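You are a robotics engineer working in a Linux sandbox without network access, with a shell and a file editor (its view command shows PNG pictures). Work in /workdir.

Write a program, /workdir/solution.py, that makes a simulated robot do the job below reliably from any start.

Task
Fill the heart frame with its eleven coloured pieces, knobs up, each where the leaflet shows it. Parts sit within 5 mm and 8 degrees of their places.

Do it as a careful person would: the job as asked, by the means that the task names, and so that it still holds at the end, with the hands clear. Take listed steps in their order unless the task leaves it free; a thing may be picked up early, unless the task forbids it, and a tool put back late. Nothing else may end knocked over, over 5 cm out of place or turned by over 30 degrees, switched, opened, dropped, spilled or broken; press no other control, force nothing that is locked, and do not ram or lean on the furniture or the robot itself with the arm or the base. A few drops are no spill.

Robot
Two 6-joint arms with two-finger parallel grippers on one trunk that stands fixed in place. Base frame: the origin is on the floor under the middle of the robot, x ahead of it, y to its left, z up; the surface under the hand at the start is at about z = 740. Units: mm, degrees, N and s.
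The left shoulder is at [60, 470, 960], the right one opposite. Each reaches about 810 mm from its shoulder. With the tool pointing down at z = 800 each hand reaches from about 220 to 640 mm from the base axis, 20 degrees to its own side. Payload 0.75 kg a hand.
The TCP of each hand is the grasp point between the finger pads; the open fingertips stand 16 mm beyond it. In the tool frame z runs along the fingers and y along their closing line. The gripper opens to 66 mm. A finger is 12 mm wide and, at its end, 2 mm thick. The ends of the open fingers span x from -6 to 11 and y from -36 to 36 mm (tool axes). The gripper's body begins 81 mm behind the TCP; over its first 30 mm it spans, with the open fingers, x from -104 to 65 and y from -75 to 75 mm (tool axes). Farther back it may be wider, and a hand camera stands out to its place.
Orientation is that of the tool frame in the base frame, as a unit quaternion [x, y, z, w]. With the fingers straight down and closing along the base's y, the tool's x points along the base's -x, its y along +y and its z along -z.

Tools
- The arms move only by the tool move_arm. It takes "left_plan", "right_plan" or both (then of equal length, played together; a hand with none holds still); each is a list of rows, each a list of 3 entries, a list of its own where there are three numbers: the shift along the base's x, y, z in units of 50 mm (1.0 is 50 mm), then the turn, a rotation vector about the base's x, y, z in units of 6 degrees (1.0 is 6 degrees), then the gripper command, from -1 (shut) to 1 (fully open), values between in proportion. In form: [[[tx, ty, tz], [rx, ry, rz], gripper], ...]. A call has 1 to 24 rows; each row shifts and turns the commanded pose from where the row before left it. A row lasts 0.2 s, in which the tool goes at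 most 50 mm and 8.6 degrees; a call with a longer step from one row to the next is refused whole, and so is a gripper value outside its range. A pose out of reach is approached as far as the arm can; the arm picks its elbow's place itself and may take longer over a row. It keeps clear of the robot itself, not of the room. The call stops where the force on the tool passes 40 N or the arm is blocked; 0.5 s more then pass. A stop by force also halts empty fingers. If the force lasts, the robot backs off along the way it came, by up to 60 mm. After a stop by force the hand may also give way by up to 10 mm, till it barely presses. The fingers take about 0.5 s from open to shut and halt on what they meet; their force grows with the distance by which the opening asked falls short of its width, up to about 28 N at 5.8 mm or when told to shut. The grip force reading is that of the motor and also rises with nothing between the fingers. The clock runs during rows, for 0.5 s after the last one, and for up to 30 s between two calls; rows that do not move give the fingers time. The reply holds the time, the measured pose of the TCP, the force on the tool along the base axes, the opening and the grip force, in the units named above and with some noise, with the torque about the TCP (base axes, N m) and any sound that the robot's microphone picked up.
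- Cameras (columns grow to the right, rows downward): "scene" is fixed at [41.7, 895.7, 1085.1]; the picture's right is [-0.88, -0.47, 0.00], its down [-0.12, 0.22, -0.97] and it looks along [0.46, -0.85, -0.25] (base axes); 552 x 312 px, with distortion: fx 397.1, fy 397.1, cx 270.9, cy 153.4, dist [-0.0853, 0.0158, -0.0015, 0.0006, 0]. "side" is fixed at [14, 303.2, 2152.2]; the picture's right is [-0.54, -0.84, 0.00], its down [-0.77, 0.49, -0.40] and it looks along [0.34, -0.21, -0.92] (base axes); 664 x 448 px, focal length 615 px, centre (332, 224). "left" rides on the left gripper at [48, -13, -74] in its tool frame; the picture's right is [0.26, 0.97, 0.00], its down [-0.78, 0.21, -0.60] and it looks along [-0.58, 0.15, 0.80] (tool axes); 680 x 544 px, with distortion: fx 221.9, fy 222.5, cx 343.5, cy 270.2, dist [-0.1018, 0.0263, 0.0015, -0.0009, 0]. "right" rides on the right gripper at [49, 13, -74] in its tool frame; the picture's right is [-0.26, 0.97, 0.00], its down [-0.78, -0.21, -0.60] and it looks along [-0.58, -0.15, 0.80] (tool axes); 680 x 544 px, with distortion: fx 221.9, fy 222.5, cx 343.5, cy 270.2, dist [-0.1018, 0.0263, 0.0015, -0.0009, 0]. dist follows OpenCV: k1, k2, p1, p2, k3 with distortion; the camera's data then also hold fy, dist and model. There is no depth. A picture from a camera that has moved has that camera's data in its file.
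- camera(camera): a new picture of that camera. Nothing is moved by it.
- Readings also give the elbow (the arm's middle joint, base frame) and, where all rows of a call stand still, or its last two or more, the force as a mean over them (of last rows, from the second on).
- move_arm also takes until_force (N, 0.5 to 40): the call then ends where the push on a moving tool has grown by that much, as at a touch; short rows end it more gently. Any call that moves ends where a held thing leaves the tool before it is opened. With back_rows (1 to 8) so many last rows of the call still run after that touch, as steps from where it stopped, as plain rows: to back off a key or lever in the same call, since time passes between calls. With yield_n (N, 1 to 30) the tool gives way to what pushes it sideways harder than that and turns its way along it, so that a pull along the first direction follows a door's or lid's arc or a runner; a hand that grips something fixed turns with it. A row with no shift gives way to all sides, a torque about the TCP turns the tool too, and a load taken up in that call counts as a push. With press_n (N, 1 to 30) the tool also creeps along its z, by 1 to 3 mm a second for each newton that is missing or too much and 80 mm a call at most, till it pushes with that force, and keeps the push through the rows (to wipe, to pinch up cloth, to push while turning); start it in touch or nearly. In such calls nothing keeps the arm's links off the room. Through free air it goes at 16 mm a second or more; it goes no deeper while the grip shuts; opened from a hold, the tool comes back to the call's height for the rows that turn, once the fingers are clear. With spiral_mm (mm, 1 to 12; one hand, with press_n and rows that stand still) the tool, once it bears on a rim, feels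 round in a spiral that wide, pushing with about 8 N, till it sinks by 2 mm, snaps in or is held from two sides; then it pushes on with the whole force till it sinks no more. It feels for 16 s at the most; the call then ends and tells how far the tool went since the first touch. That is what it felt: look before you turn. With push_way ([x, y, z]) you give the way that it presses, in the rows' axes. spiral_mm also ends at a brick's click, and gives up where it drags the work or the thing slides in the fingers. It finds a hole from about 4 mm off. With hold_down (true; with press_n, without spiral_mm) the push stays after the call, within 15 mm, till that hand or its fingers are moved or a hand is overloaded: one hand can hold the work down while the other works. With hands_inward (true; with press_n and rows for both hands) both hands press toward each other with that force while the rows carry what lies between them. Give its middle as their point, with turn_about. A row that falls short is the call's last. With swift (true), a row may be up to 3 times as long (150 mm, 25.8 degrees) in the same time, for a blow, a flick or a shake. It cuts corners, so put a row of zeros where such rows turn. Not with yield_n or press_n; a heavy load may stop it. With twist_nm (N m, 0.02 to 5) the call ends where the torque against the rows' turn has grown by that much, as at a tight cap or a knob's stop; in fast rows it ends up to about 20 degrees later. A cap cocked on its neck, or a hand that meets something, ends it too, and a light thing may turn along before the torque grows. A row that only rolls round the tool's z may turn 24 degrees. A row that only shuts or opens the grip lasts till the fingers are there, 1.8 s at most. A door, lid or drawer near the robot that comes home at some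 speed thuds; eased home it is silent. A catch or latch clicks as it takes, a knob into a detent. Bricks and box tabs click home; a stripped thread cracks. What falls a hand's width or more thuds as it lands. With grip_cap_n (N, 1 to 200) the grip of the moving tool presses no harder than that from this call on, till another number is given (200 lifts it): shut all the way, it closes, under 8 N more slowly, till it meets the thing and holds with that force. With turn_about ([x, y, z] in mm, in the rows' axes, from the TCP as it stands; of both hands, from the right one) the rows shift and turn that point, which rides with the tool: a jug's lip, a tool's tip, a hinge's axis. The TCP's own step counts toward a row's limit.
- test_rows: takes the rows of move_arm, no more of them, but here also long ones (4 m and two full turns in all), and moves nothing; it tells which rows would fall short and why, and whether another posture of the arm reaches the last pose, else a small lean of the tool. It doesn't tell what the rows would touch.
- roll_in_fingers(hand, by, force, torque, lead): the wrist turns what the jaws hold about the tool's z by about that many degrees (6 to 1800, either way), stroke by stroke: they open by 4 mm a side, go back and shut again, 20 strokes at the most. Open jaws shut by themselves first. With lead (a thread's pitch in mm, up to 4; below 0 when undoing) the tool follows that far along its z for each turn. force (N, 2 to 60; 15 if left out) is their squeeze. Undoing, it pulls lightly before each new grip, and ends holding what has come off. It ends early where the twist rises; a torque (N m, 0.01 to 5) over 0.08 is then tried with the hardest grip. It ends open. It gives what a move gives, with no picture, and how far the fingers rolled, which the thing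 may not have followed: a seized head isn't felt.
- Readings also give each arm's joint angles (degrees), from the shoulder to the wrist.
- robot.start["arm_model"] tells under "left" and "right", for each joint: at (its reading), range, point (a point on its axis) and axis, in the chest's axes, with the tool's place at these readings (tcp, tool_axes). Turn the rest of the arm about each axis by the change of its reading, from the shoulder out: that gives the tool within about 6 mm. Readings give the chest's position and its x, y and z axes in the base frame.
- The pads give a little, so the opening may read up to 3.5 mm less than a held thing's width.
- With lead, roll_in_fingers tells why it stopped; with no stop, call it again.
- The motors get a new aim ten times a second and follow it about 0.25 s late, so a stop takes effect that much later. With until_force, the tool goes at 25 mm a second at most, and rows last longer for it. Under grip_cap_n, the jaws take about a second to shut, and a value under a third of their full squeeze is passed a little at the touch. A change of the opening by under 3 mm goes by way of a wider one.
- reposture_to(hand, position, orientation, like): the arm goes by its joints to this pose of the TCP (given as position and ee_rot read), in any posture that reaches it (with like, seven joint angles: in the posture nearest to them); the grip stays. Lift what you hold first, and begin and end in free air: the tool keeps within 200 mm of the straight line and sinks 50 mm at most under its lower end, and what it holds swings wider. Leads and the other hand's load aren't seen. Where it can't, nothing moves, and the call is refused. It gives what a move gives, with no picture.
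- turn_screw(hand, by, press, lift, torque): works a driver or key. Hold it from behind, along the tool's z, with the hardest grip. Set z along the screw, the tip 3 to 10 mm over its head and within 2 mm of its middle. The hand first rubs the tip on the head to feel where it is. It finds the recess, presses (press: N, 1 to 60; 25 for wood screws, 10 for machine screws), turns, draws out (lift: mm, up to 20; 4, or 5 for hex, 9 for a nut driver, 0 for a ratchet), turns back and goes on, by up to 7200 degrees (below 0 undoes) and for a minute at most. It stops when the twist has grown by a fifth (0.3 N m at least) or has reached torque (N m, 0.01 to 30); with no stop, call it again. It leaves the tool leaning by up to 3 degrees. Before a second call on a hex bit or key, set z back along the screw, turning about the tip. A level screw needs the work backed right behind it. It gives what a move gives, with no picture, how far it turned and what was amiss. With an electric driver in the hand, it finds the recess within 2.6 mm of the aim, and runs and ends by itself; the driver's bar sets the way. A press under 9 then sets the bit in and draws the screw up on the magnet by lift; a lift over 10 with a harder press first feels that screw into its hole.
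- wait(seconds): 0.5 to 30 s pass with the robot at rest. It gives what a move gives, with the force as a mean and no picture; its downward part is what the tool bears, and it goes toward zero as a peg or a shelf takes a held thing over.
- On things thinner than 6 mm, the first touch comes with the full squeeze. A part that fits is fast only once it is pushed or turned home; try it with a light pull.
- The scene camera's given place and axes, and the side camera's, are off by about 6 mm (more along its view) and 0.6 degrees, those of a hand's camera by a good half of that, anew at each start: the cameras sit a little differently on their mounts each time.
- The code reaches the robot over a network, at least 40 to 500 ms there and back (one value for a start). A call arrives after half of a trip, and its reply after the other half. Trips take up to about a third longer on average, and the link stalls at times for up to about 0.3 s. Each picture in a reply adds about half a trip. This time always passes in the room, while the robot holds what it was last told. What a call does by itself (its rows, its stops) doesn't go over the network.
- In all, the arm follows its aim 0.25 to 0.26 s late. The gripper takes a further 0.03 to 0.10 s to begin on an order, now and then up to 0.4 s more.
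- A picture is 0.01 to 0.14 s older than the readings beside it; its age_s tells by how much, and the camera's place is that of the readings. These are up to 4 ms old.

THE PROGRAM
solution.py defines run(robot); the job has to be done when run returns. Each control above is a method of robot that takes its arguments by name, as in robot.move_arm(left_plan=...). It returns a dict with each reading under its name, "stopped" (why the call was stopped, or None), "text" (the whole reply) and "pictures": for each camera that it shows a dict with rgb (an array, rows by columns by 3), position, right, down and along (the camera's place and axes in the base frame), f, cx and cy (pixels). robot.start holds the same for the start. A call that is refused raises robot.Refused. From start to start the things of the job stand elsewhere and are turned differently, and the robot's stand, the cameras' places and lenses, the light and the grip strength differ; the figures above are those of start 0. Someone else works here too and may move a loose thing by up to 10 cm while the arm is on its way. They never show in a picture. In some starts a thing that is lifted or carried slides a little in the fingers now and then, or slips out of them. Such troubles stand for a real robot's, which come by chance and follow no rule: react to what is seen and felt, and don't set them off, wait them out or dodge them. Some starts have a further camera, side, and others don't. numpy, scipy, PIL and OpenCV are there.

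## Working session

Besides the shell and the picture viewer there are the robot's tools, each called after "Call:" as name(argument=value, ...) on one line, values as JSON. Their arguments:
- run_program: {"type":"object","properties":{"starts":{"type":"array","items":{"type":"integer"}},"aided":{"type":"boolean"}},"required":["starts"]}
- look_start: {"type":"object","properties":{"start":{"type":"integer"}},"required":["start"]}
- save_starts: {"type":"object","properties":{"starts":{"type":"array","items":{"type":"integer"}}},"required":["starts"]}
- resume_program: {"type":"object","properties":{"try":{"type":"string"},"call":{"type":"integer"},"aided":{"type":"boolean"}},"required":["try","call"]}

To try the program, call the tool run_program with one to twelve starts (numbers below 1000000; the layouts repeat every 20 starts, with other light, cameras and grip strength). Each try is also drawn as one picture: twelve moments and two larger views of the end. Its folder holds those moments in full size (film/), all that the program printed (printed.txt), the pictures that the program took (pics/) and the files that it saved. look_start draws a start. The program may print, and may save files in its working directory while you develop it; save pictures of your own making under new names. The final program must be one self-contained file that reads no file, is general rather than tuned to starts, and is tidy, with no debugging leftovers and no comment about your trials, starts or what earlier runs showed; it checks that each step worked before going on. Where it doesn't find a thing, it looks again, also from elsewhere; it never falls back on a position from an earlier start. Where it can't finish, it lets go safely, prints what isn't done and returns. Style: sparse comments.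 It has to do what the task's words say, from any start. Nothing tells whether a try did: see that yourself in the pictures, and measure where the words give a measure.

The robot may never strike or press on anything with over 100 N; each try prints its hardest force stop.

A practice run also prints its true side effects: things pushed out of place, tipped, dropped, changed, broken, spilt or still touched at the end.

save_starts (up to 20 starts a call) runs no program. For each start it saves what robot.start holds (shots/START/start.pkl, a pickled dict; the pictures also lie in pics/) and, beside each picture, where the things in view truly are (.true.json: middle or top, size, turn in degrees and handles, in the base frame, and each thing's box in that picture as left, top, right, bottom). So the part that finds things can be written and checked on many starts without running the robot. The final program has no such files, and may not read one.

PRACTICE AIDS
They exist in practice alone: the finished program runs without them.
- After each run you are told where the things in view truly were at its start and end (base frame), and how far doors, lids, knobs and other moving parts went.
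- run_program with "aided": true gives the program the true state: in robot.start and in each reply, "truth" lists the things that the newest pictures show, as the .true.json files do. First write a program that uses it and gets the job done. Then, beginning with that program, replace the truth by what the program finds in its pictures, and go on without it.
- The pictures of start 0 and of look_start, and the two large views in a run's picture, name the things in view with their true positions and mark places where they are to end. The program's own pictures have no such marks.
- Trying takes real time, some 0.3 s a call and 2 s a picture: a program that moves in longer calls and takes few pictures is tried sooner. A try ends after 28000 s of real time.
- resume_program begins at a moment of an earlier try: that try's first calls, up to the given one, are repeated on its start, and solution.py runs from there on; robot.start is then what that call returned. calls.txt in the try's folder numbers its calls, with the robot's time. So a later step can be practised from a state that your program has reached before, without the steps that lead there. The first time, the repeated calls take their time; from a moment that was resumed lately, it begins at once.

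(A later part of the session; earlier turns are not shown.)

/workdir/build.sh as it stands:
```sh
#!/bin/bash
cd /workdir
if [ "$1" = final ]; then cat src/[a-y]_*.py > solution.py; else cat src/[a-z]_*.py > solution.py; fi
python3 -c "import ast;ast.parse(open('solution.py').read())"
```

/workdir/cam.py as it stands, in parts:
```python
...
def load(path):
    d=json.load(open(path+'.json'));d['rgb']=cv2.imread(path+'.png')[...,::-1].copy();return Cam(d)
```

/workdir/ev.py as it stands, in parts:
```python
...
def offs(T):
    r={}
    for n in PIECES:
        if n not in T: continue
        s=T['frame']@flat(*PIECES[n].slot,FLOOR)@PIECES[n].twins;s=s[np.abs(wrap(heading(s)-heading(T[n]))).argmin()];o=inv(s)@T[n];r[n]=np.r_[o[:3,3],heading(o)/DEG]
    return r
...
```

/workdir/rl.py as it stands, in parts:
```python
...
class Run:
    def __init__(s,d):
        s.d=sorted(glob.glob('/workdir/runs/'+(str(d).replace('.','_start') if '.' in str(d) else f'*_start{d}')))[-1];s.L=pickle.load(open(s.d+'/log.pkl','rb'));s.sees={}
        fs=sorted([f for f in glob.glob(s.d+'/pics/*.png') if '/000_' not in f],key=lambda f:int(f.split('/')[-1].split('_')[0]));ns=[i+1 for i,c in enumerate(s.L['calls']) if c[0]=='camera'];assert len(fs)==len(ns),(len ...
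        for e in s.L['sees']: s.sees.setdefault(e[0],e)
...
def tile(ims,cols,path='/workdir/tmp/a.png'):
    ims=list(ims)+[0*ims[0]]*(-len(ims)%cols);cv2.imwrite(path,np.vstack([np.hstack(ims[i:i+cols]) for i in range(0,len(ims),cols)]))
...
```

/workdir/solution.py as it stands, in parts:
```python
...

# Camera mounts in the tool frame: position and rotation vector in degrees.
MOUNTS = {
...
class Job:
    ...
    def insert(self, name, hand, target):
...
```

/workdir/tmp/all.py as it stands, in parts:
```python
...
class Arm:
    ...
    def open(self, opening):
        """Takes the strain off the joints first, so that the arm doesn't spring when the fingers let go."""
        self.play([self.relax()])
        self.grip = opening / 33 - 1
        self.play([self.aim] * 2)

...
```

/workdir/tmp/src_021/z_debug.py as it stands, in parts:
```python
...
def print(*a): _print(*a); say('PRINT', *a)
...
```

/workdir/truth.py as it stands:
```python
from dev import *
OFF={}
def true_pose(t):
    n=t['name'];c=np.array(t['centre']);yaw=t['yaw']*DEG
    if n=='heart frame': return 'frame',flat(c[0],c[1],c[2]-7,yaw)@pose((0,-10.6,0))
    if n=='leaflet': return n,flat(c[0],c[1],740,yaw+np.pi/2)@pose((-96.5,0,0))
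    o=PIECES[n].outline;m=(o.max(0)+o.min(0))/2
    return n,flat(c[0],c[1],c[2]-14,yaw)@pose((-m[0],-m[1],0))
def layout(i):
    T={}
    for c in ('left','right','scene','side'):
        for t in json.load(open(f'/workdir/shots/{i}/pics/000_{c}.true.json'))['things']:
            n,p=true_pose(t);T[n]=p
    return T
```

Call:
run_program(starts=[340,341,342,343,344,345,346,347,348,349])

```text
start 340: the program ran to its end; ended at 721 s after 470 calls; force stops 0; side effects: none; picture: runs/021_start340/film.png
truly, at the start (base frame, mm): heart frame middle [413.0, 13.0, 747.0], turned -94.0 degrees; red square middle [665.0, -305.0, 754.0], turned 166.0 degrees; yellow triangle middle [328.0, 198.0, 754.0], turned -15.0 degrees; blue rhomboid middle [522.0, 451.0, 754.0], turned 150.0 degrees; white triangle middle [458.0, -205.0, 754.0], turned 127.0 degrees; green triangle middle [570.0, 203.0, 754.0], turned -107.0 degrees; purple triangle middle [551.0, -240.0, 754.0], turned -110.0 degrees; orange quadrant middle [602.0, 329.0, 754.0], turned 0.0 degrees; teal wedge middle [324.0, 341.0, 754.0], turned -73.0 degrees; pink wedge middle [609.0, -456.0, 754.0], turned 93.0 degrees; black quadrant middle [440.0, 210.0, 754.0], turned -94.0 degrees; brown quadrant middle [352.0, -268.0, 754.0], turned -111.0 degrees
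truly, at the end (base frame, mm): heart frame middle [413.0, 13.0, 747.0], turned -94.0 degrees; red square middle [362.0, 17.0, 760.0], turned 176.0 degrees; yellow triangle middle [379.0, -26.0, 760.0], turned -94.0 degrees; blue rhomboid middle [420.0, -9.0, 760.0], turned 86.0 degrees; white triangle middle [463.0, 8.0, 760.0], turned -94.0 degrees; green triangle middle [385.0, 56.0, 760.0], turned -94.0 degrees; purple triangle middle [425.0, 53.0, 760.0], turned -94.0 degrees; orange quadrant middle [438.0, -60.0, 760.0], turned -94.0 degrees; teal wedge middle [469.0, -53.0, 760.0], turned -94.0 degrees; pink wedge middle [471.0, -12.0, 760.0], turned -94.0 degrees; black quadrant middle [476.0, 49.0, 760.0], turned -94.0 degrees; brown quadrant middle [447.0, 80.0, 760.0], turned -94.0 degrees
white triangle: the right arm was stopped (stopped in row 17 (right hand): the held thing left the tool; the commanded pose is now the measured one)
brown quadrant: the right arm was stopped (stopped in row 13 (right hand): the held thing left the tool; the commanded pose is now the measured one)
All eleven pieces are in place.

start 341: the program ran to its end; ended at 583 s after 398 calls; force stops 0; side effects: none; picture: runs/021_start341/film.png
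truly, at the start (base frame, mm): heart frame middle [405.0, 43.0, 747.0], turned -171.0 degrees; red square middle [525.0, -361.0, 754.0], turned 85.0 degrees; yellow triangle middle [311.0, 279.0, 754.0], turned 24.0 degrees; blue rhomboid middle [334.0, 418.0, 754.0], turned -110.0 degrees; white triangle middle [342.0, -327.0, 754.0], turned 154.0 degrees; green triangle middle [534.0, 265.0, 754.0], turned -75.0 degrees; purple triangle middle [461.0, -152.0, 754.0], turned -5.0 degrees; orange quadrant middle [690.0, 379.0, 754.0], turned 47.0 degrees; teal wedge middle [536.0, 435.0, 754.0], turned 168.0 degrees; pink wedge middle [530.0, -227.0, 754.0], turned 80.0 degrees; black quadrant middle [427.0, 290.0, 754.0], turned -99.0 degrees; brown quadrant middle [296.0, -189.0, 754.0], turned -159.0 degrees; leaflet middle [717.0, 78.0, 873.0], turned -99.0 degrees
truly, at the end (base frame, mm): heart frame middle [406.0, 43.0, 747.0], turned -170.0 degrees; red square middle [397.0, 95.0, 760.0], turned 100.0 degrees; yellow triangle middle [361.0, 68.0, 760.0], turned -170.0 degrees; blue rhomboid middle [389.0, 31.0, 760.0], turned -170.0 degrees; white triangle middle [414.0, -6.0, 760.0], turned -170.0 degrees; green triangle middle [441.0, 82.0, 760.0], turned -171.0 degrees; purple triangle middle [448.0, 42.0, 760.0], turned -171.0 degrees; orange quadrant middle [343.0, 4.0, 760.0], turned -170.0 degrees; teal wedge middle [356.0, -26.0, 760.0], turned -170.0 degrees; pink wedge middle [396.0, -19.0, 760.0], turned -171.0 degrees; black quadrant middle [457.0, -9.0, 760.0], turned -170.0 degrees; brown quadrant middle [480.0, 26.0, 760.0], turned -170.0 degrees
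All eleven pieces are in place.

start 342: the program ran to its end; ended at 629 s after 444 calls; force stops 0; side effects: none; picture: runs/021_start342/film.png
truly, at the start (base frame, mm): heart frame middle [460.0, -38.0, 747.0], turned -94.0 degrees; red square middle [605.0, -452.0, 754.0], turned 133.0 degrees; yellow triangle middle [397.0, 174.0, 754.0], turned -13.0 degrees; blue rhomboid middle [348.0, 398.0, 754.0], turned -170.0 degrees; white triangle middle [347.0, -475.0, 754.0], turned 105.0 degrees; green triangle middle [567.0, 173.0, 754.0], turned -102.0 degrees; purple triangle middle [573.0, -301.0, 754.0], turned 171.0 degrees; orange quadrant middle [306.0, 265.0, 754.0], turned 163.0 degrees; teal wedge middle [434.0, 300.0, 754.0], turned 91.0 degrees; pink wedge middle [538.0, -215.0, 754.0], turned -73.0 degrees; black quadrant middle [526.0, 365.0, 754.0], turned 60.0 degrees; brown quadrant middle [375.0, -235.0, 754.0], turned 103.0 degrees; leaflet middle [748.0, -104.0, 873.0], turned -90.0 degrees
truly, at the end (base frame, mm): heart frame middle [460.0, -38.0, 747.0], turned -94.0 degrees; red square middle [408.0, -34.0, 760.0], turned 176.0 degrees; yellow triangle middle [426.0, -76.0, 760.0], turned -94.0 degrees; blue rhomboid middle [467.0, -58.0, 760.0], turned 86.0 degrees; white triangle middle [509.0, -40.0, 760.0], turned -94.0 degrees; green triangle middle [431.0, 5.0, 760.0], turned -94.0 degrees; purple triangle middle [473.0, 4.0, 760.0], turned -94.0 degrees; orange quadrant middle [484.0, -109.0, 760.0], turned -95.0 degrees; teal wedge middle [516.0, -104.0, 760.0], turned -94.0 degrees; pink wedge middle [519.0, -63.0, 760.0], turned -94.0 degrees; black quadrant middle [521.0, -1.0, 760.0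], turned -94.0 degrees; brown quadrant middle [495.0, 31.0, 760.0], turned -94.0 degrees
All eleven pieces are in place.

start 343: the program ran to its end; ended at 734 s after 501 calls; force stops 0; side effects: none; picture: runs/021_start343/film.png
truly, at the start (base frame, mm): heart frame middle [478.0, -43.0, 747.0], turned -95.0 degrees; red square middle [615.0, -387.0, 754.0], turned -131.0 degrees; yellow triangle middle [354.0, 155.0, 754.0], turned -2.0 degrees; blue rhomboid middle [489.0, 299.0, 754.0], turned 29.0 degrees; white triangle middle [480.0, -457.0, 754.0], turned 20.0 degrees; green triangle middle [580.0, 152.0, 754.0], turned -85.0 degrees; purple triangle middle [488.0, -279.0, 754.0], turned -133.0 degrees; orange quadrant middle [682.0, 235.0, 754.0], turned -5.0 degrees; teal wedge middle [350.0, 299.0, 754.0], turned -67.0 degrees; pink wedge middle [586.0, -292.0, 754.0], turned 91.0 degrees; black quadrant middle [480.0, 181.0, 754.0], turned -110.0 degrees; brown quadrant middle [361.0, -240.0, 754.0], turned -21.0 degrees; leaflet middle [764.0, -95.0, 873.0], turned -92.0 degrees
truly, at the end (base frame, mm): heart frame middle [478.0, -43.0, 747.0], turned -95.0 degrees; red square middle [427.0, -40.0, 760.0], turned -95.0 degrees; yellow triangle middle [444.0, -82.0, 760.0], turned -95.0 degrees; blue rhomboid middle [486.0, -64.0, 760.0], turned 85.0 degrees; white triangle middle [528.0, -48.0, 760.0], turned -94.0 degrees; green triangle middle [451.0, 1.0, 760.0], turned -94.0 degrees; purple triangle middle [491.0, -2.0, 760.0], turned -94.0 degrees; orange quadrant middle [502.0, -115.0, 760.0], turned -95.0 degrees; teal wedge middle [532.0, -110.0, 760.0], turned -95.0 degrees; pink wedge middle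 [536.0, -70.0, 760.0], turned -95.0 degrees; black quadrant middle [541.0, -8.0, 760.0], turned -95.0 degrees; brown quadrant middle [515.0, 24.0, 760.0], turned -95.0 degrees
yellow triangle: the left arm was stopped (stopped in row 3 (left hand): the held thing left the tool; the commanded pose is now the measured one)
white triangle: it slipped out
recovering: the right arm was stopped (stopped in row 2 (right hand): the held thing left the tool; the commanded pose is now the measured one)
All eleven pieces are in place.

start 344: the program ran to its end; ended at 848 s after 479 calls; force stops 0; side effects: none; picture: runs/021_start344/film.png
truly, at the start (base frame, mm): heart frame middle [442.0, 37.0, 747.0], turned -92.0 degrees; red square middle [578.0, -204.0, 754.0], turned 98.0 degrees; yellow triangle middle [359.0, 280.0, 754.0], turned -24.0 degrees; blue rhomboid middle [408.0, 397.0, 754.0], turned -10.0 degrees; white triangle middle [472.0, -283.0, 754.0], turned -126.0 degrees; green triangle middle [611.0, 175.0, 754.0], turned -116.0 degrees; purple triangle middle [434.0, -176.0, 754.0], turned 89.0 degrees; orange quadrant middle [595.0, 353.0, 754.0], turned 90.0 degrees; teal wedge middle [453.0, 532.0, 754.0], turned 156.0 degrees; pink wedge middle [643.0, -351.0, 754.0], turned 179.0 degrees; black quadrant middle [498.0, 255.0, 754.0], turned -84.0 degrees; brown quadrant middle [354.0, -157.0, 754.0], turned -24.0 degrees
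truly, at the end (base frame, mm): heart frame middle [442.0, 37.0, 747.0], turned -92.0 degrees; red square middle [391.0, 40.0, 760.0], turned 88.0 degrees; yellow triangle middle [410.0, -4.0, 760.0], turned -92.0 degrees; blue rhomboid middle [451.0, 17.0, 760.0], turned 88.0 degrees; white triangle middle [491.0, 34.0, 760.0], turned -91.0 degrees; green triangle middle [412.0, 79.0, 760.0], turned -92.0 degrees; purple triangle middle [452.0, 78.0, 760.0], turned -92.0 degrees; orange quadrant middle [470.0, -34.0, 760.0], turned -92.0 degrees; teal wedge middle [499.0, -28.0, 760.0], turned -92.0 degrees; pink wedge middle [501.0, 15.0, 760.0], turned -91.0 degrees; black quadrant middle [503.0, 76.0, 760.0], turned -92.0 degrees; brown quadrant middle [474.0, 106.0, 760.0], turned -92.0 degrees
white triangle: the right arm was stopped (stopped in row 1 (right hand): the held thing left the tool; the commanded pose is now the measured one)
orange quadrant: it isn't where it was
All eleven pieces are in place.

start 345: the program ran to its end; ended at 566 s after 367 calls; force stops 0; side effects: none; picture: runs/021_start345/film.png
truly, at the start (base frame, mm): heart frame middle [412.0, 7.0, 747.0], turned -87.0 degrees; red square middle [541.0, -307.0, 754.0], turned -153.0 degrees; yellow triangle middle [306.0, 209.0, 754.0], turned 23.0 degrees; blue rhomboid middle [444.0, 453.0, 754.0], turned -70.0 degrees; white triangle middle [401.0, -366.0, 754.0], turned 39.0 degrees; green triangle middle [536.0, 213.0, 754.0], turned -50.0 degrees; purple triangle middle [409.0, -224.0, 754.0], turned 85.0 degrees; orange quadrant middle [574.0, 382.0, 754.0], turned 7.0 degrees; teal wedge middle [364.0, 323.0, 754.0], turned -30.0 degrees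; pink wedge middle [563.0, -182.0, 754.0], turned -46.0 degrees; black quadrant middle [422.0, 225.0, 754.0], turned -103.0 degrees; brown quadrant middle [315.0, -233.0, 754.0], turned -42.0 degrees; leaflet middle [736.0, 10.0, 873.0], turned -85.0 degrees
truly, at the end (base frame, mm): heart frame middle [412.0, 7.0, 747.0], turned -87.0 degrees; red square middle [359.0, 4.0, 760.0], turned -177.0 degrees; yellow triangle middle [382.0, -36.0, 760.0], turned -87.0 degrees; blue rhomboid middle [421.0, -12.0, 760.0], turned -87.0 degrees; white triangle middle [460.0, 8.0, 760.0], turned -87.0 degrees; green triangle middle [378.0, 45.0, 760.0], turned -87.0 degrees; purple triangle middle [418.0, 49.0, 760.0], turned -87.0 degrees; orange quadrant middle [446.0, -62.0, 760.0], turned -87.0 degrees; teal wedge middle [475.0, -52.0, 760.0], turned -87.0 degrees; pink wedge middle [473.0, -9.0, 760.0], turned -85.0 degrees; black quadrant middle [469.0, 52.0, 760.0], turned -86.0 degrees; brown quadrant middle [438.0, 79.0, 760.0], turned -87.0 degrees
green triangle: the left arm was stopped (stopped in row 10 (left hand): the held thing left the tool; the commanded pose is now the measured one)
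green triangle: it isn't where it was
All eleven pieces are in place.

start 346: the program ran to its end; ended at 1408 s after 916 calls; force stops 0; side effects: none; picture: runs/021_start346/film.png
truly, at the start (base frame, mm): heart frame middle [370.0, -33.0, 747.0], turned -91.0 degrees; red square middle [494.0, -466.0, 754.0], turned 77.0 degrees; yellow triangle middle [294.0, 134.0, 754.0], turned -3.0 degrees; blue rhomboid middle [427.0, 344.0, 754.0], turned 71.0 degrees; white triangle middle [428.0, -202.0, 754.0], turned 171.0 degrees; green triangle middle [485.0, 198.0, 754.0], turned -90.0 degrees; purple triangle middle [412.0, -310.0, 754.0], turned -176.0 degrees; orange quadrant middle [580.0, 316.0, 754.0], turned 150.0 degrees; teal wedge middle [339.0, 317.0, 754.0], turned 38.0 degrees; pink wedge middle [582.0, -291.0, 754.0], turned -41.0 degrees; black quadrant middle [388.0, 158.0, 754.0], turned -85.0 degrees; brown quadrant middle [283.0, -262.0, 754.0], turned -70.0 degrees; leaflet middle [674.0, 34.0, 873.0], turned -87.0 degrees
truly, at the end (base frame, mm): heart frame middle [370.0, -33.0, 747.0], turned -91.0 degrees; red square middle [318.0, -32.0, 760.0], turned 88.0 degrees; yellow triangle middle [337.0, -74.0, 760.0], turned -91.0 degrees; blue rhomboid middle [378.0, -52.0, 760.0], turned 89.0 degrees; white triangle middle [419.0, -33.0, 760.0], turned -92.0 degrees; green triangle middle [339.0, 8.0, 760.0], turned -91.0 degrees; purple triangle middle [379.0, 8.0, 760.0], turned -91.0 degrees; orange quadrant middle [398.0, -104.0, 760.0], turned -91.0 degrees; teal wedge middle [428.0, -97.0, 760.0], turned -92.0 degrees; pink wedge middle [430.0, -55.0, 760.0], turned -92.0 degrees; black quadrant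 middle [430.0, 7.0, 760.0], turned -90.0 degrees; brown quadrant middle [400.0, 36.0, 760.0], turned -90.0 degrees
blue rhomboid: it isn't where it was
orange quadrant: the right arm was stopped (stopped in row 20 (right hand): the held thing left the tool; the commanded pose is now the measured one)
orange quadrant: it doesn't go in
orange quadrant: the frame wasn't where it was
orange quadrant: it doesn't go in
orange quadrant: it doesn't go in
orange quadrant: the right arm was stopped (stopped in row 3 (right hand): the held thing left the tool; the commanded pose is now the measured one)
black quadrant: it doesn't go in
black quadrant: it slipped out
recovering: the left arm was stopped (stopped in row 1 (left hand): the held thing left the tool; the commanded pose is now the measured one)
All eleven pieces are in place.

start 347: the program ran to its end; ended at 712 s after 450 calls; force stops 0; side effects: none; picture: runs/021_start347/film.png
truly, at the start (base frame, mm): heart frame middle [445.0, 45.0, 747.0], turned -92.0 degrees; red square middle [498.0, -302.0, 754.0], turned 72.0 degrees; yellow triangle middle [373.0, 241.0, 754.0], turned -6.0 degrees; blue rhomboid middle [529.0, 472.0, 754.0], turned -10.0 degrees; white triangle middle [602.0, -251.0, 754.0], turned -106.0 degrees; green triangle middle [571.0, 258.0, 754.0], turned -64.0 degrees; purple triangle middle [404.0, -175.0, 754.0], turned 102.0 degrees; orange quadrant middle [679.0, 334.0, 754.0], turned 157.0 degrees; teal wedge middle [377.0, 418.0, 754.0], turned -75.0 degrees; pink wedge middle [525.0, -138.0, 754.0], turned 64.0 degrees; black quadrant middle [478.0, 226.0, 754.0], turned 0.0 degrees; brown quadrant middle [373.0, -311.0, 754.0], turned 62.0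 degrees; leaflet middle [771.0, 42.0, 873.0], turned -104.0 degrees
truly, at the end (base frame, mm): heart frame middle [445.0, 45.0, 747.0], turned -92.0 degrees; red square middle [393.0, 47.0, 760.0], turned 88.0 degrees; yellow triangle middle [412.0, 6.0, 760.0], turned -92.0 degrees; blue rhomboid middle [453.0, 25.0, 760.0], turned -92.0 degrees; white triangle middle [494.0, 43.0, 760.0], turned -92.0 degrees; green triangle middle [415.0, 86.0, 760.0], turned -92.0 degrees; purple triangle middle [455.0, 86.0, 760.0], turned -92.0 degrees; orange quadrant middle [472.0, -26.0, 760.0], turned -92.0 degrees; teal wedge middle [503.0, -19.0, 760.0], turned -92.0 degrees; pink wedge middle [504.0, 22.0, 760.0], turned -91.0 degrees; black quadrant middle [507.0, 84.0, 760.0], turned -92.0 degrees; brown quadrant middle [477.0, 114.0, 760.0], turned -92.0 degrees
All eleven pieces are in place.

start 348: the program ran to its end; ended at 633 s after 429 calls; force stops 0; side effects: none; picture: runs/021_start348/film.png
truly, at the start (base frame, mm): heart frame middle [447.0, 9.0, 747.0], turned 96.0 degrees; red square middle [443.0, -408.0, 754.0], turned 39.0 degrees; yellow triangle middle [309.0, 230.0, 754.0], turned 11.0 degrees; blue rhomboid middle [404.0, 321.0, 754.0], turned 0.0 degrees; white triangle middle [426.0, -197.0, 754.0], turned 83.0 degrees; green triangle middle [541.0, 262.0, 754.0], turned -151.0 degrees; purple triangle middle [553.0, -341.0, 754.0], turned -81.0 degrees; orange quadrant middle [520.0, 401.0, 754.0], turned 95.0 degrees; teal wedge middle [394.0, 464.0, 754.0], turned 142.0 degrees; pink wedge middle [499.0, -191.0, 754.0], turned 16.0 degrees; black quadrant middle [435.0, 209.0, 754.0], turned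 -115.0 degrees; brown quadrant middle [302.0, -253.0, 754.0], turned -26.0 degrees
truly, at the end (base frame, mm): heart frame middle [447.0, 9.0, 747.0], turned 96.0 degrees; red square middle [499.0, 15.0, 760.0], turned 6.0 degrees; yellow triangle middle [475.0, 53.0, 760.0], turned 96.0 degrees; blue rhomboid middle [437.0, 28.0, 760.0], turned -84.0 degrees; white triangle middle [399.0, 3.0, 760.0], turned 97.0 degrees; green triangle middle [483.0, -28.0, 760.0], turned 96.0 degrees; purple triangle middle [443.0, -32.0, 760.0], turned 96.0 degrees; orange quadrant middle [411.0, 76.0, 760.0], turned 95.0 degrees; teal wedge middle [384.0, 64.0, 760.0], turned 96.0 degrees; pink wedge middle [388.0, 23.0, 760.0], turned 96.0 degrees; black quadrant middle [393.0, -39.0, 760.0], turned 96.0 degrees; brown quadrant middle [426.0, -62.0, 760.0], turned 96.0 degrees
All eleven pieces are in place.

start 349: the program ran to its end; ended at 652 s after 399 calls; force stops 0; side effects: none; picture: runs/021_start349/film.png
truly, at the start (base frame, mm): heart frame middle [457.0, -41.0, 747.0], turned -98.0 degrees; red square middle [633.0, -391.0, 754.0], turned -108.0 degrees; yellow triangle middle [325.0, 164.0, 754.0], turned 23.0 degrees; blue rhomboid middle [382.0, 394.0, 754.0], turned -6.0 degrees; white triangle middle [444.0, -429.0, 754.0], turned -128.0 degrees; green triangle middle [543.0, 170.0, 754.0], turned 160.0 degrees; purple triangle middle [477.0, -296.0, 754.0], turned -171.0 degrees; orange quadrant middle [680.0, 310.0, 754.0], turned 177.0 degrees; teal wedge middle [335.0, 286.0, 754.0], turned -49.0 degrees; pink wedge middle [294.0, -370.0, 754.0], turned 4.0 degrees; black quadrant middle [429.0, 160.0, 754.0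], turned -106.0 degrees; brown quadrant middle [377.0, -264.0, 754.0], turned -5.0 degrees; leaflet middle [711.0, -22.0, 873.0], turned -89.0 degrees
truly, at the end (base frame, mm): heart frame middle [457.0, -41.0, 747.0], turned -98.0 degrees; red square middle [405.0, -33.0, 760.0], turned -98.0 degrees; yellow triangle middle [420.0, -75.0, 760.0], turned -99.0 degrees; blue rhomboid middle [462.0, -61.0, 760.0], turned -98.0 degrees; white triangle middle [505.0, -48.0, 760.0], turned -99.0 degrees; green triangle middle [432.0, 4.0, 760.0], turned -99.0 degrees; purple triangle middle [471.0, -1.0, 760.0], turned -99.0 degrees; orange quadrant middle [475.0, -114.0, 760.0], turned -99.0 degrees; teal wedge middle [506.0, -111.0, 760.0], turned -100.0 degrees; pink wedge middle [513.0, -69.0, 760.0], turned -101.0 degrees; black quadrant middle [522.0, -10.0, 760.0], turned -100.0 degrees; brown quadrant middle [497.0, 24.0, 760.0], turned -99.0 degrees
orange quadrant: it isn't where it was
All eleven pieces are in place.
```

```bash
cd /workdir && ls runs/021_start346 && cat ev.py && cat runs/021_start346/printed.txt && head -5 runs/021_start346/calls.txt && ls runs/021_start346/pics | head -5 && ls runs/021_start346/film
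```

```text
calls.txt
film
film.png
pics
printed.txt
solution.py
from truth import *
def track(L):
    T={};out=[]
    for i,c in enumerate([(0,0,L['start'])]+L['calls']):
        for t in c[2].get('truth') or []:
            n,p=true_pose(t);T[n]=p
        out.append(dict(T))
    return out
def offs(T):
    r={}
    for n in PIECES:
        if n not in T: continue
        s=T['frame']@flat(*PIECES[n].slot,FLOOR)@PIECES[n].twins;s=s[np.abs(wrap(heading(s)-heading(T[n]))).argmin()];o=inv(s)@T[n];r[n]=np.r_[o[:3,3],heading(o)/DEG]
    return r
if __name__=='__main__':
  for d in sorted(sum([glob.glob(f'/workdir/runs/{a}*') for a in sys.argv[1:]],[])):
    L=pickle.load(open(d+'/log.pkl','rb'));tr=track(L)
    if 'frame' not in tr[-1]: continue
    o=offs(tr[-1]);print(d.split('/')[-1],' '.join(f'{n[:3]} {norm(v[:2]):.1f}/{v[3]:.0f}'+(f'z{v[2]:.0f}' if abs(v[2])>.6 else '') for n,v in o.items()))
blue rhomboid: it isn't where it was
orange quadrant: the right arm was stopped (stopped in row 20 (right hand): the held thing left the tool; the commanded pose is now the measured one)
orange quadrant: it doesn't go in
orange quadrant: the frame wasn't where it was
orange quadrant: it doesn't go in
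orange quadrant: it doesn't go in
orange quadrant: the right arm was stopped (stopped in row 3 (right hand): the held thing left the tool; the commanded pose is now the measured one)
black quadrant: it doesn't go in
black quadrant: it slipped out
recovering: the left arm was stopped (stopped in row 1 (left hand): the held thing left the tool; the commanded pose is now the measured one)
All eleven pieces are in place.
1 3.3 s move_arm
2 7.2 s move_arm
3 7.4 s camera
4 9.7 s move_arm
5 9.9 s camera
000_left.json
000_left.png
000_right.json
000_right.png
000_scene.json
00_0s.png
01_70s.png
02_110s.png
03_175s.png
04_248s.png
05_349s.png
06_485s.png
07_664s.png
08_863s.png
09_1064s.png
10_1245s.png
11_1408s.png
```

View /workdir/runs/021_start346/film.png

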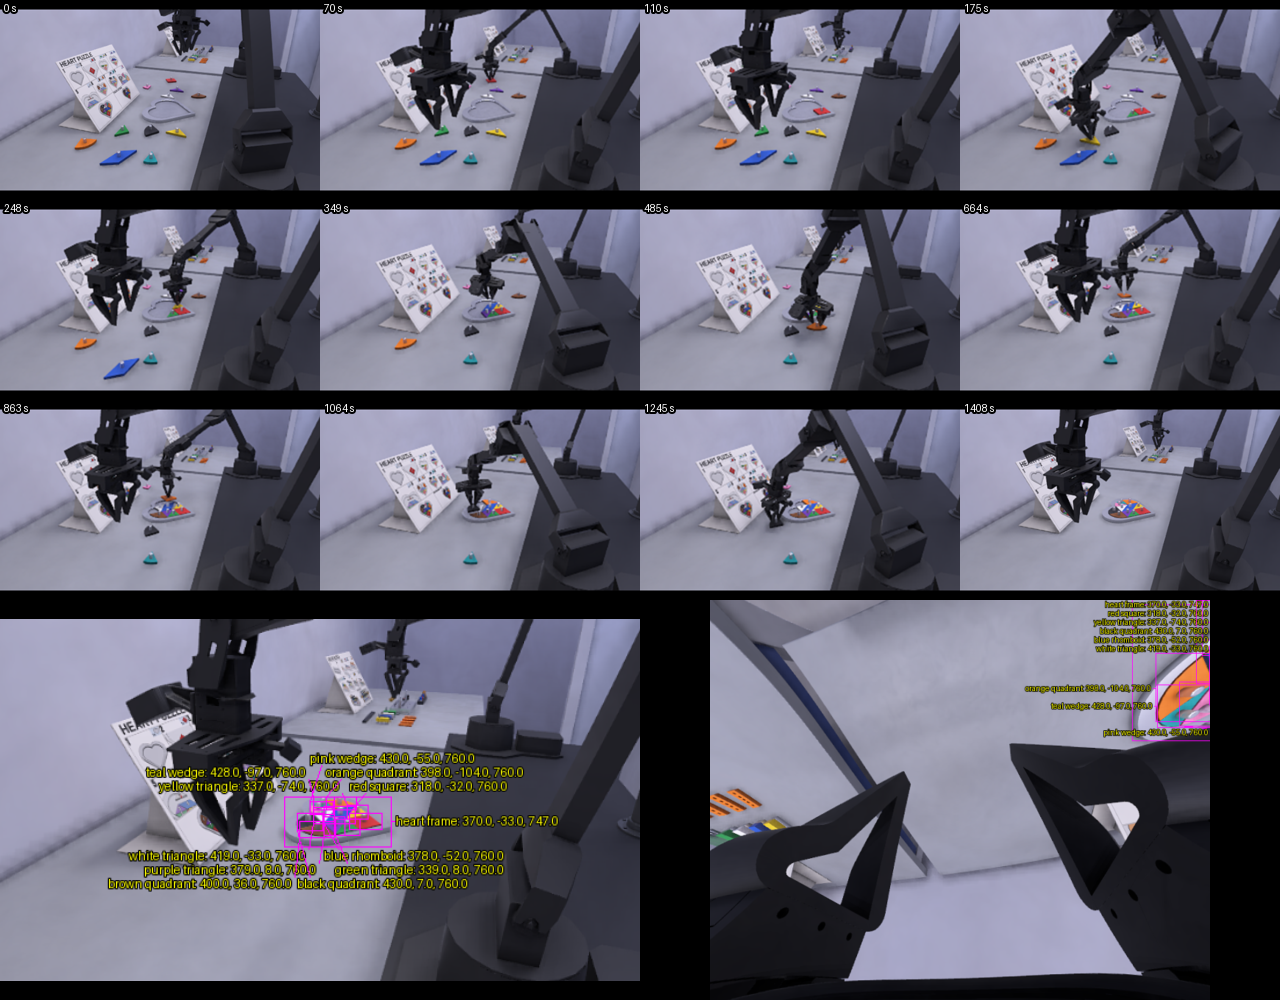

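```bash
cd /workdir && cat > chk.py <<'EOF'
"""usage: chk.py < lines 'start: x y yaw | 11 x (x y z yaw)' in the reply's order"""
from truth import *
from ev import offs
ORDER=['red square','yellow triangle','blue rhomboid','white triangle','green triangle','purple triangle','orange quadrant','teal wedge','pink wedge','black quadrant','brown quadrant']
for line in sys.stdin:
    if not line.strip(): continue
    s,rest=line.split(':');parts=[list(map(float,p.split())) for p in rest.split(';')]
    T=dict(true_pose(dict(name=n,centre=p[:3],yaw=p[3],tilt=0)) for n,p in zip(['heart frame']+ORDER,parts))
    o=offs(T);w=max(o,key=lambda n:norm(o[n][:3]))
    print(s,len(o),'worst %.1f mm (%s), %.0f deg, z %.1f'%(norm(o[w][:3]),w,max(abs(v[3]) for v in o.values()),max(abs(v[2]) for v in o.values())))
EOF
python3 chk.py <<'EOF'
340: 413 13 747 -94;362 17 760 176;379 -26 760 -94;420 -9 760 86;463 8 760 -94;385 56 760 -94;425 53 760 -94;438 -60 760 -94;469 -53 760 -94;471 -12 760 -94;476 49 760 -94;447 80 760 -94
341: 406 43 747 -170;397 95 760 100;361 68 760 -170;389 31 760 -170;414 -6 760 -170;441 82 760 -171;448 42 760 -171;343 4 760 -170;356 -26 760 -170;396 -19 760 -171;457 -9 760 -170;480 26 760 -170
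342: 460 -38 747 -94;408 -34 760 176;426 -76 760 -94;467 -58 760 86;509 -40 760 -94;431 5 760 -94;473 4 760 -94;484 -109 760 -95;516 -104 760 -94;519 -63 760 -94;521 -1 760 -94;495 31 760 -94
343: 478 -43 747 -95;427 -40 760 -95;444 -82 760 -95;486 -64 760 85;528 -48 760 -94;451 1 760 -94;491 -2 760 -94;502 -115 760 -95;532 -110 760 -95;536 -70 760 -95;541 -8 760 -95;515 24 760 -95
344: 442 37 747 -92;391 40 760 88;410 -4 760 -92;451 17 760 88;491 34 760 -91;412 79 760 -92;452 78 760 -92;470 -34 760 -92;499 -28 760 -92;501 15 760 -91;503 76 760 -92;474 106 760 -92
345: 412 7 747 -87;359 4 760 -177;382 -36 760 -87;421 -12 760 -87;460 8 760 -87;378 45 760 -87;418 49 760 -87;446 -62 760 -87;475 -52 760 -87;473 -9 760 -85;469 52 760 -86;438 79 760 -87
346: 370 -33 747 -91;318 -32 760 88;337 -74 760 -91;378 -52 760 89;419 -33 760 -92;339 8 760 -91;379 8 760 -91;398 -104 760 -91;428 -97 760 -92;430 -55 760 -92;430 7 760 -90;400 36 760 -90
347: 445 45 747 -92;393 47 760 88;412 6 760 -92;453 25 760 -92;494 43 760 -92;415 86 760 -92;455 86 760 -92;472 -26 760 -92;503 -19 760 -92;504 22 760 -91;507 84 760 -92;477 114 760 -92
348: 447 9 747 96;499 15 760 6;475 53 760 96;437 28 760 -84;399 3 760 97;483 -28 760 96;443 -32 760 96;411 76 760 95;384 64 760 96;388 23 760 96;393 -39 760 96;426 -62 760 96
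349: 457 -41 747 -98;405 -33 760 -98;420 -75 760 -99;462 -61 760 -98;505 -48 760 -99;432 4 760 -99;471 -1 760 -99;475 -114 760 -99;506 -111 760 -100;513 -69 760 -101;522 -10 760 -100;497 24 760 -99
EOF
cp solution.py tmp/final_021.py; ./build.sh
```

```text
340 11 worst 1.7 mm (blue rhomboid), 0 deg, z 0.0
341 11 worst 3.2 mm (orange quadrant), 1 deg, z 0.0
342 11 worst 2.3 mm (white triangle), 1 deg, z 0.0
343 11 worst 1.6 mm (red square), 1 deg, z 0.0
344 11 worst 2.2 mm (white triangle), 1 deg, z 0.0
345 11 worst 3.2 mm (white triangle), 2 deg, z 0.0
346 11 worst 2.3 mm (blue rhomboid), 1 deg, z 0.0
347 11 worst 1.8 mm (white triangle), 1 deg, z 0.0
348 11 worst 2.8 mm (teal wedge), 1 deg, z 0.0
349 11 worst 2.6 mm (blue rhomboid), 3 deg, z 0.0
```

Call:
run_program(starts=[346], aided=true)

```text
start 346: the program ran to its end; ended at 634 s after 386 calls; force stops 0; side effects: none; picture: runs/022_start346/film.png
truly, at the start (base frame, mm): heart frame middle [370.0, -33.0, 747.0], turned -91.0 degrees; red square middle [494.0, -466.0, 754.0], turned 77.0 degrees; yellow triangle middle [294.0, 134.0, 754.0], turned -3.0 degrees; blue rhomboid middle [427.0, 344.0, 754.0], turned 71.0 degrees; white triangle middle [428.0, -202.0, 754.0], turned 171.0 degrees; green triangle middle [485.0, 198.0, 754.0], turned -90.0 degrees; purple triangle middle [412.0, -310.0, 754.0], turned -176.0 degrees; orange quadrant middle [580.0, 316.0, 754.0], turned 150.0 degrees; teal wedge middle [339.0, 317.0, 754.0], turned 38.0 degrees; pink wedge middle [582.0, -291.0, 754.0], turned -41.0 degrees; black quadrant middle [388.0, 158.0, 754.0], turned -85.0 degrees; brown quadrant middle [283.0, -262.0, 754.0], turned -70.0 degrees; leaflet middle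 [674.0, 34.0, 873.0], turned -87.0 degrees
truly, at the end (base frame, mm): heart frame middle [370.0, -33.0, 747.0], turned -91.0 degrees; red square middle [318.0, -32.0, 760.0], turned 89.0 degrees; yellow triangle middle [338.0, -73.0, 760.0], turned -91.0 degrees; blue rhomboid middle [378.0, -52.0, 760.0], turned 89.0 degrees; white triangle middle [419.0, -33.0, 760.0], turned -91.0 degrees; green triangle middle [339.0, 9.0, 760.0], turned -91.0 degrees; purple triangle middle [379.0, 7.0, 760.0], turned -91.0 degrees; orange quadrant middle [397.0, -103.0, 760.0], turned -91.0 degrees; teal wedge middle [427.0, -97.0, 760.0], turned -91.0 degrees; pink wedge middle [429.0, -54.0, 760.0], turned -91.0 degrees; black quadrant middle [430.0, 6.0, 760.0], turned -91.0 degrees; brown quadrant middle [401.0, 36.0, 760.0], turned -92.0 degrees
red square: it isn't where it was
All eleven pieces are in place.
```

```bash
cd /workdir && cp tmp/final_021.py solution.py && cat > tmp/v3.py <<'EOF'
import sys;sys.path.insert(0,'/workdir')
from rl import *
import json
d='/workdir/runs/021_start346'
calls=[l.split() for l in open(d+'/calls.txt')]
ns=[(int(c[0]),float(c[1])) for c in calls if c[3]=='camera']
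fs=sorted([f for f in glob.glob(d+'/pics/*.png') if '/000_' not in f],key=lambda f:int(f.split('/')[-1].split('_')[0]))
assert len(fs)==len(ns)
a,b=float(sys.argv[1]),float(sys.argv[2]);ims=[]
for (n,t),f in zip(ns,fs):
    if a<=t<=b:
        j=json.load(open(f[:-3]+'json'));print(n,t,f.split('/')[-1],np.round(j['position']))
        im=cv2.imread(f)[40:420,130:560].copy();cv2.putText(im,f'{n} {t}',(5,20),0,.6,(0,0,255),2);ims.append(im)
step=max(1,-(-len(ims)//16))
tile(ims[::step],4)
EOF
python3 tmp/v3.py 480 640
```

```text
306 498.6 344_right.png [302. 118. 901.]
308 500.7 346_right.png [303. 120. 874.]
317 512.4 356_right.png [301. 121. 901.]
323 522.9 362_right.png [324. -14. 978.]
325 527.0 364_right.png [341. -58. 977.]
327 539.7 367_right.png [312. -68. 915.]
329 542.6 369_right.png [311. -79. 876.]
338 553.8 378_right.png [312. -68. 873.]
340 559.2 380_right.png [ 425. -132.  896.]
342 561.6 382_right.png [ 427. -135.  862.]
356 580.8 397_right.png [ 425. -135.  862.]
359 583.8 400_right.png [ 421. -131.  867.]
365 591.9 406_right.png [ 418. -132.  868.]
369 596.3 410_right.png [ 412. -126.  869.]
376 605.8 418_right.png [ 409. -125.  872.]
384 616.6 426_right.png [ 404. -122.  872.]
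387 619.6 429_right.png [ 396. -115.  873.]
393 628.1 435_right.png [ 395. -118.  874.]
```

View /workdir/tmp/a.png

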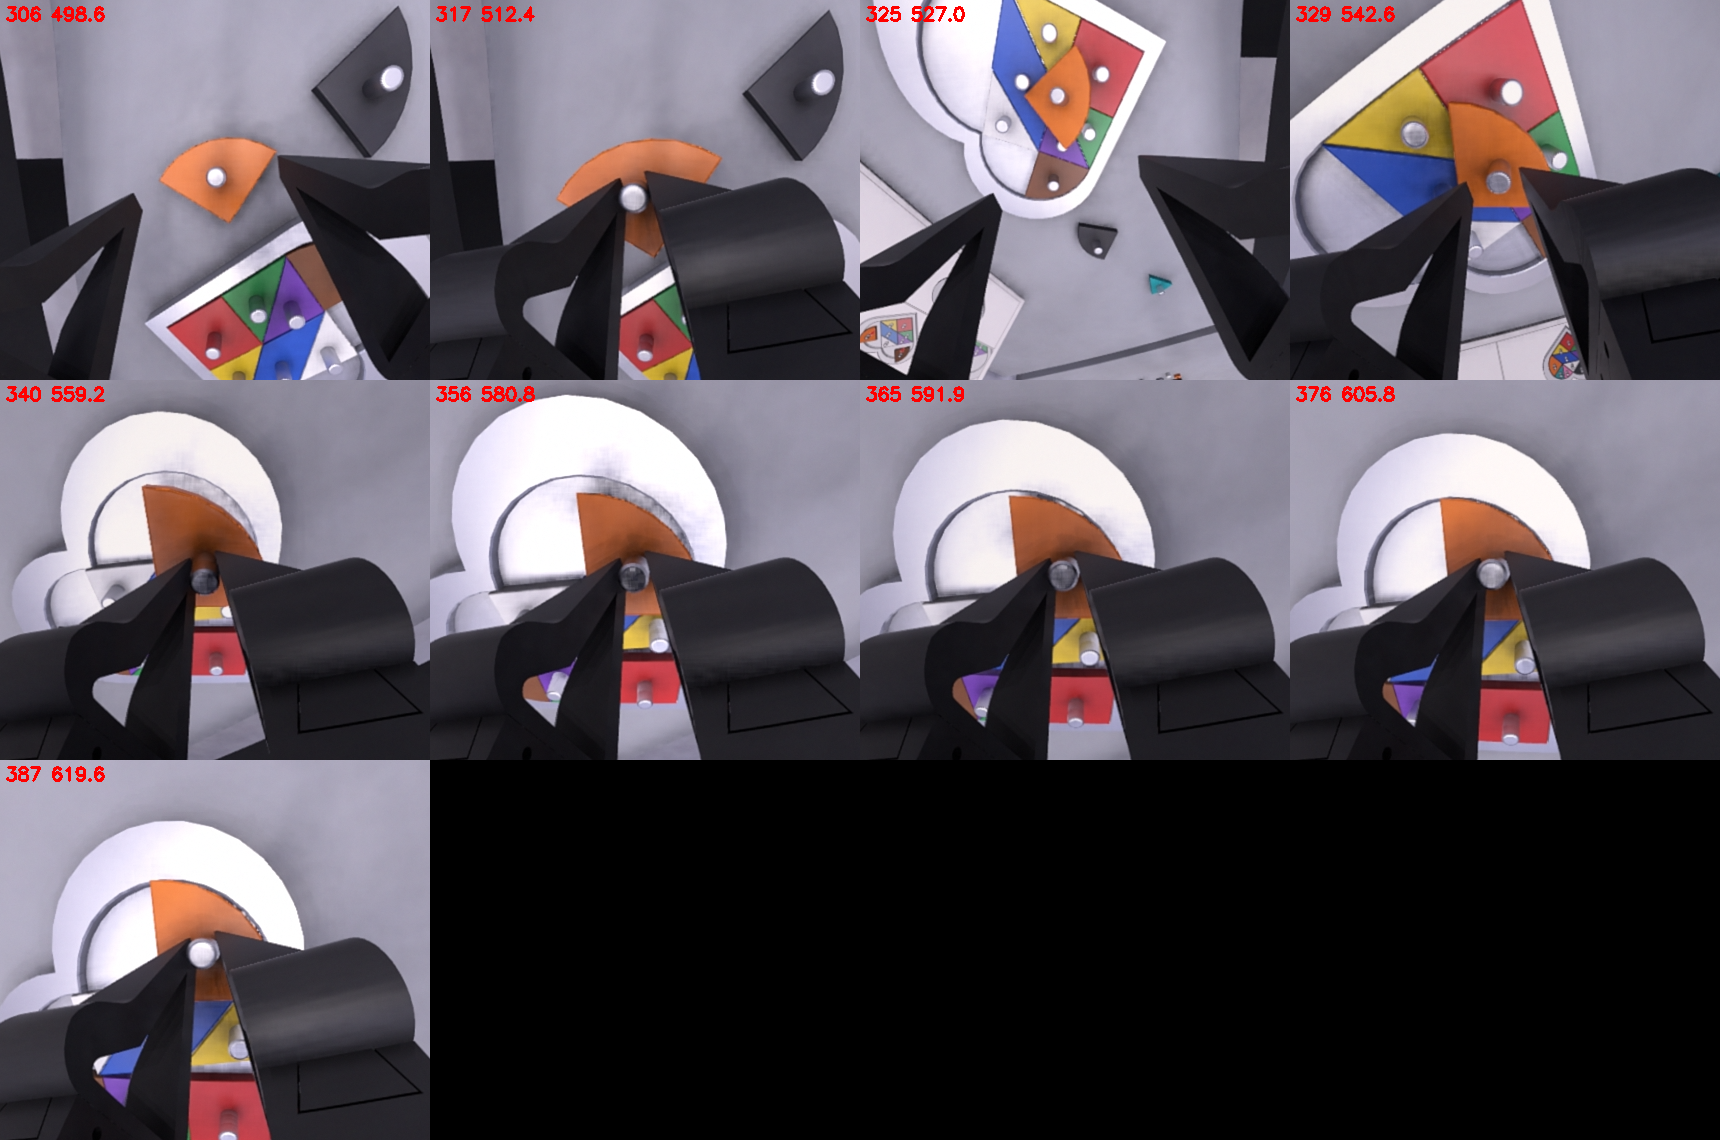

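```bash
cd /workdir && python3 tmp/v3.py 640 1010 | awk '{printf "%s:%s ", $1,$2}'
```

```text
405:644.5 414:662.1 416:664.3 423:673.2 425:675.6 427:678.0 430:682.6 432:686.7 435:692.4 443:704.8 445:707.0 452:715.8 454:721.2 456:723.7 463:733.5 470:743.3 476:752.0 486:765.0 492:773.6 502:787.3 510:800.5 512:802.7 519:811.8 521:814.0 523:816.5 533:829.4 535:833.0 537:835.2 546:846.2 548:848.7 550:851.2 560:864.3 566:872.9 573:882.2 582:894.4 590:905.1 599:918.4 607:932.0 609:934.3 618:945.5 620:947.6 622:950.0 633:964.3 635:970.1 637:972.2 649:988.1 651:992.2 653:1002.0 655:1004.3 
```

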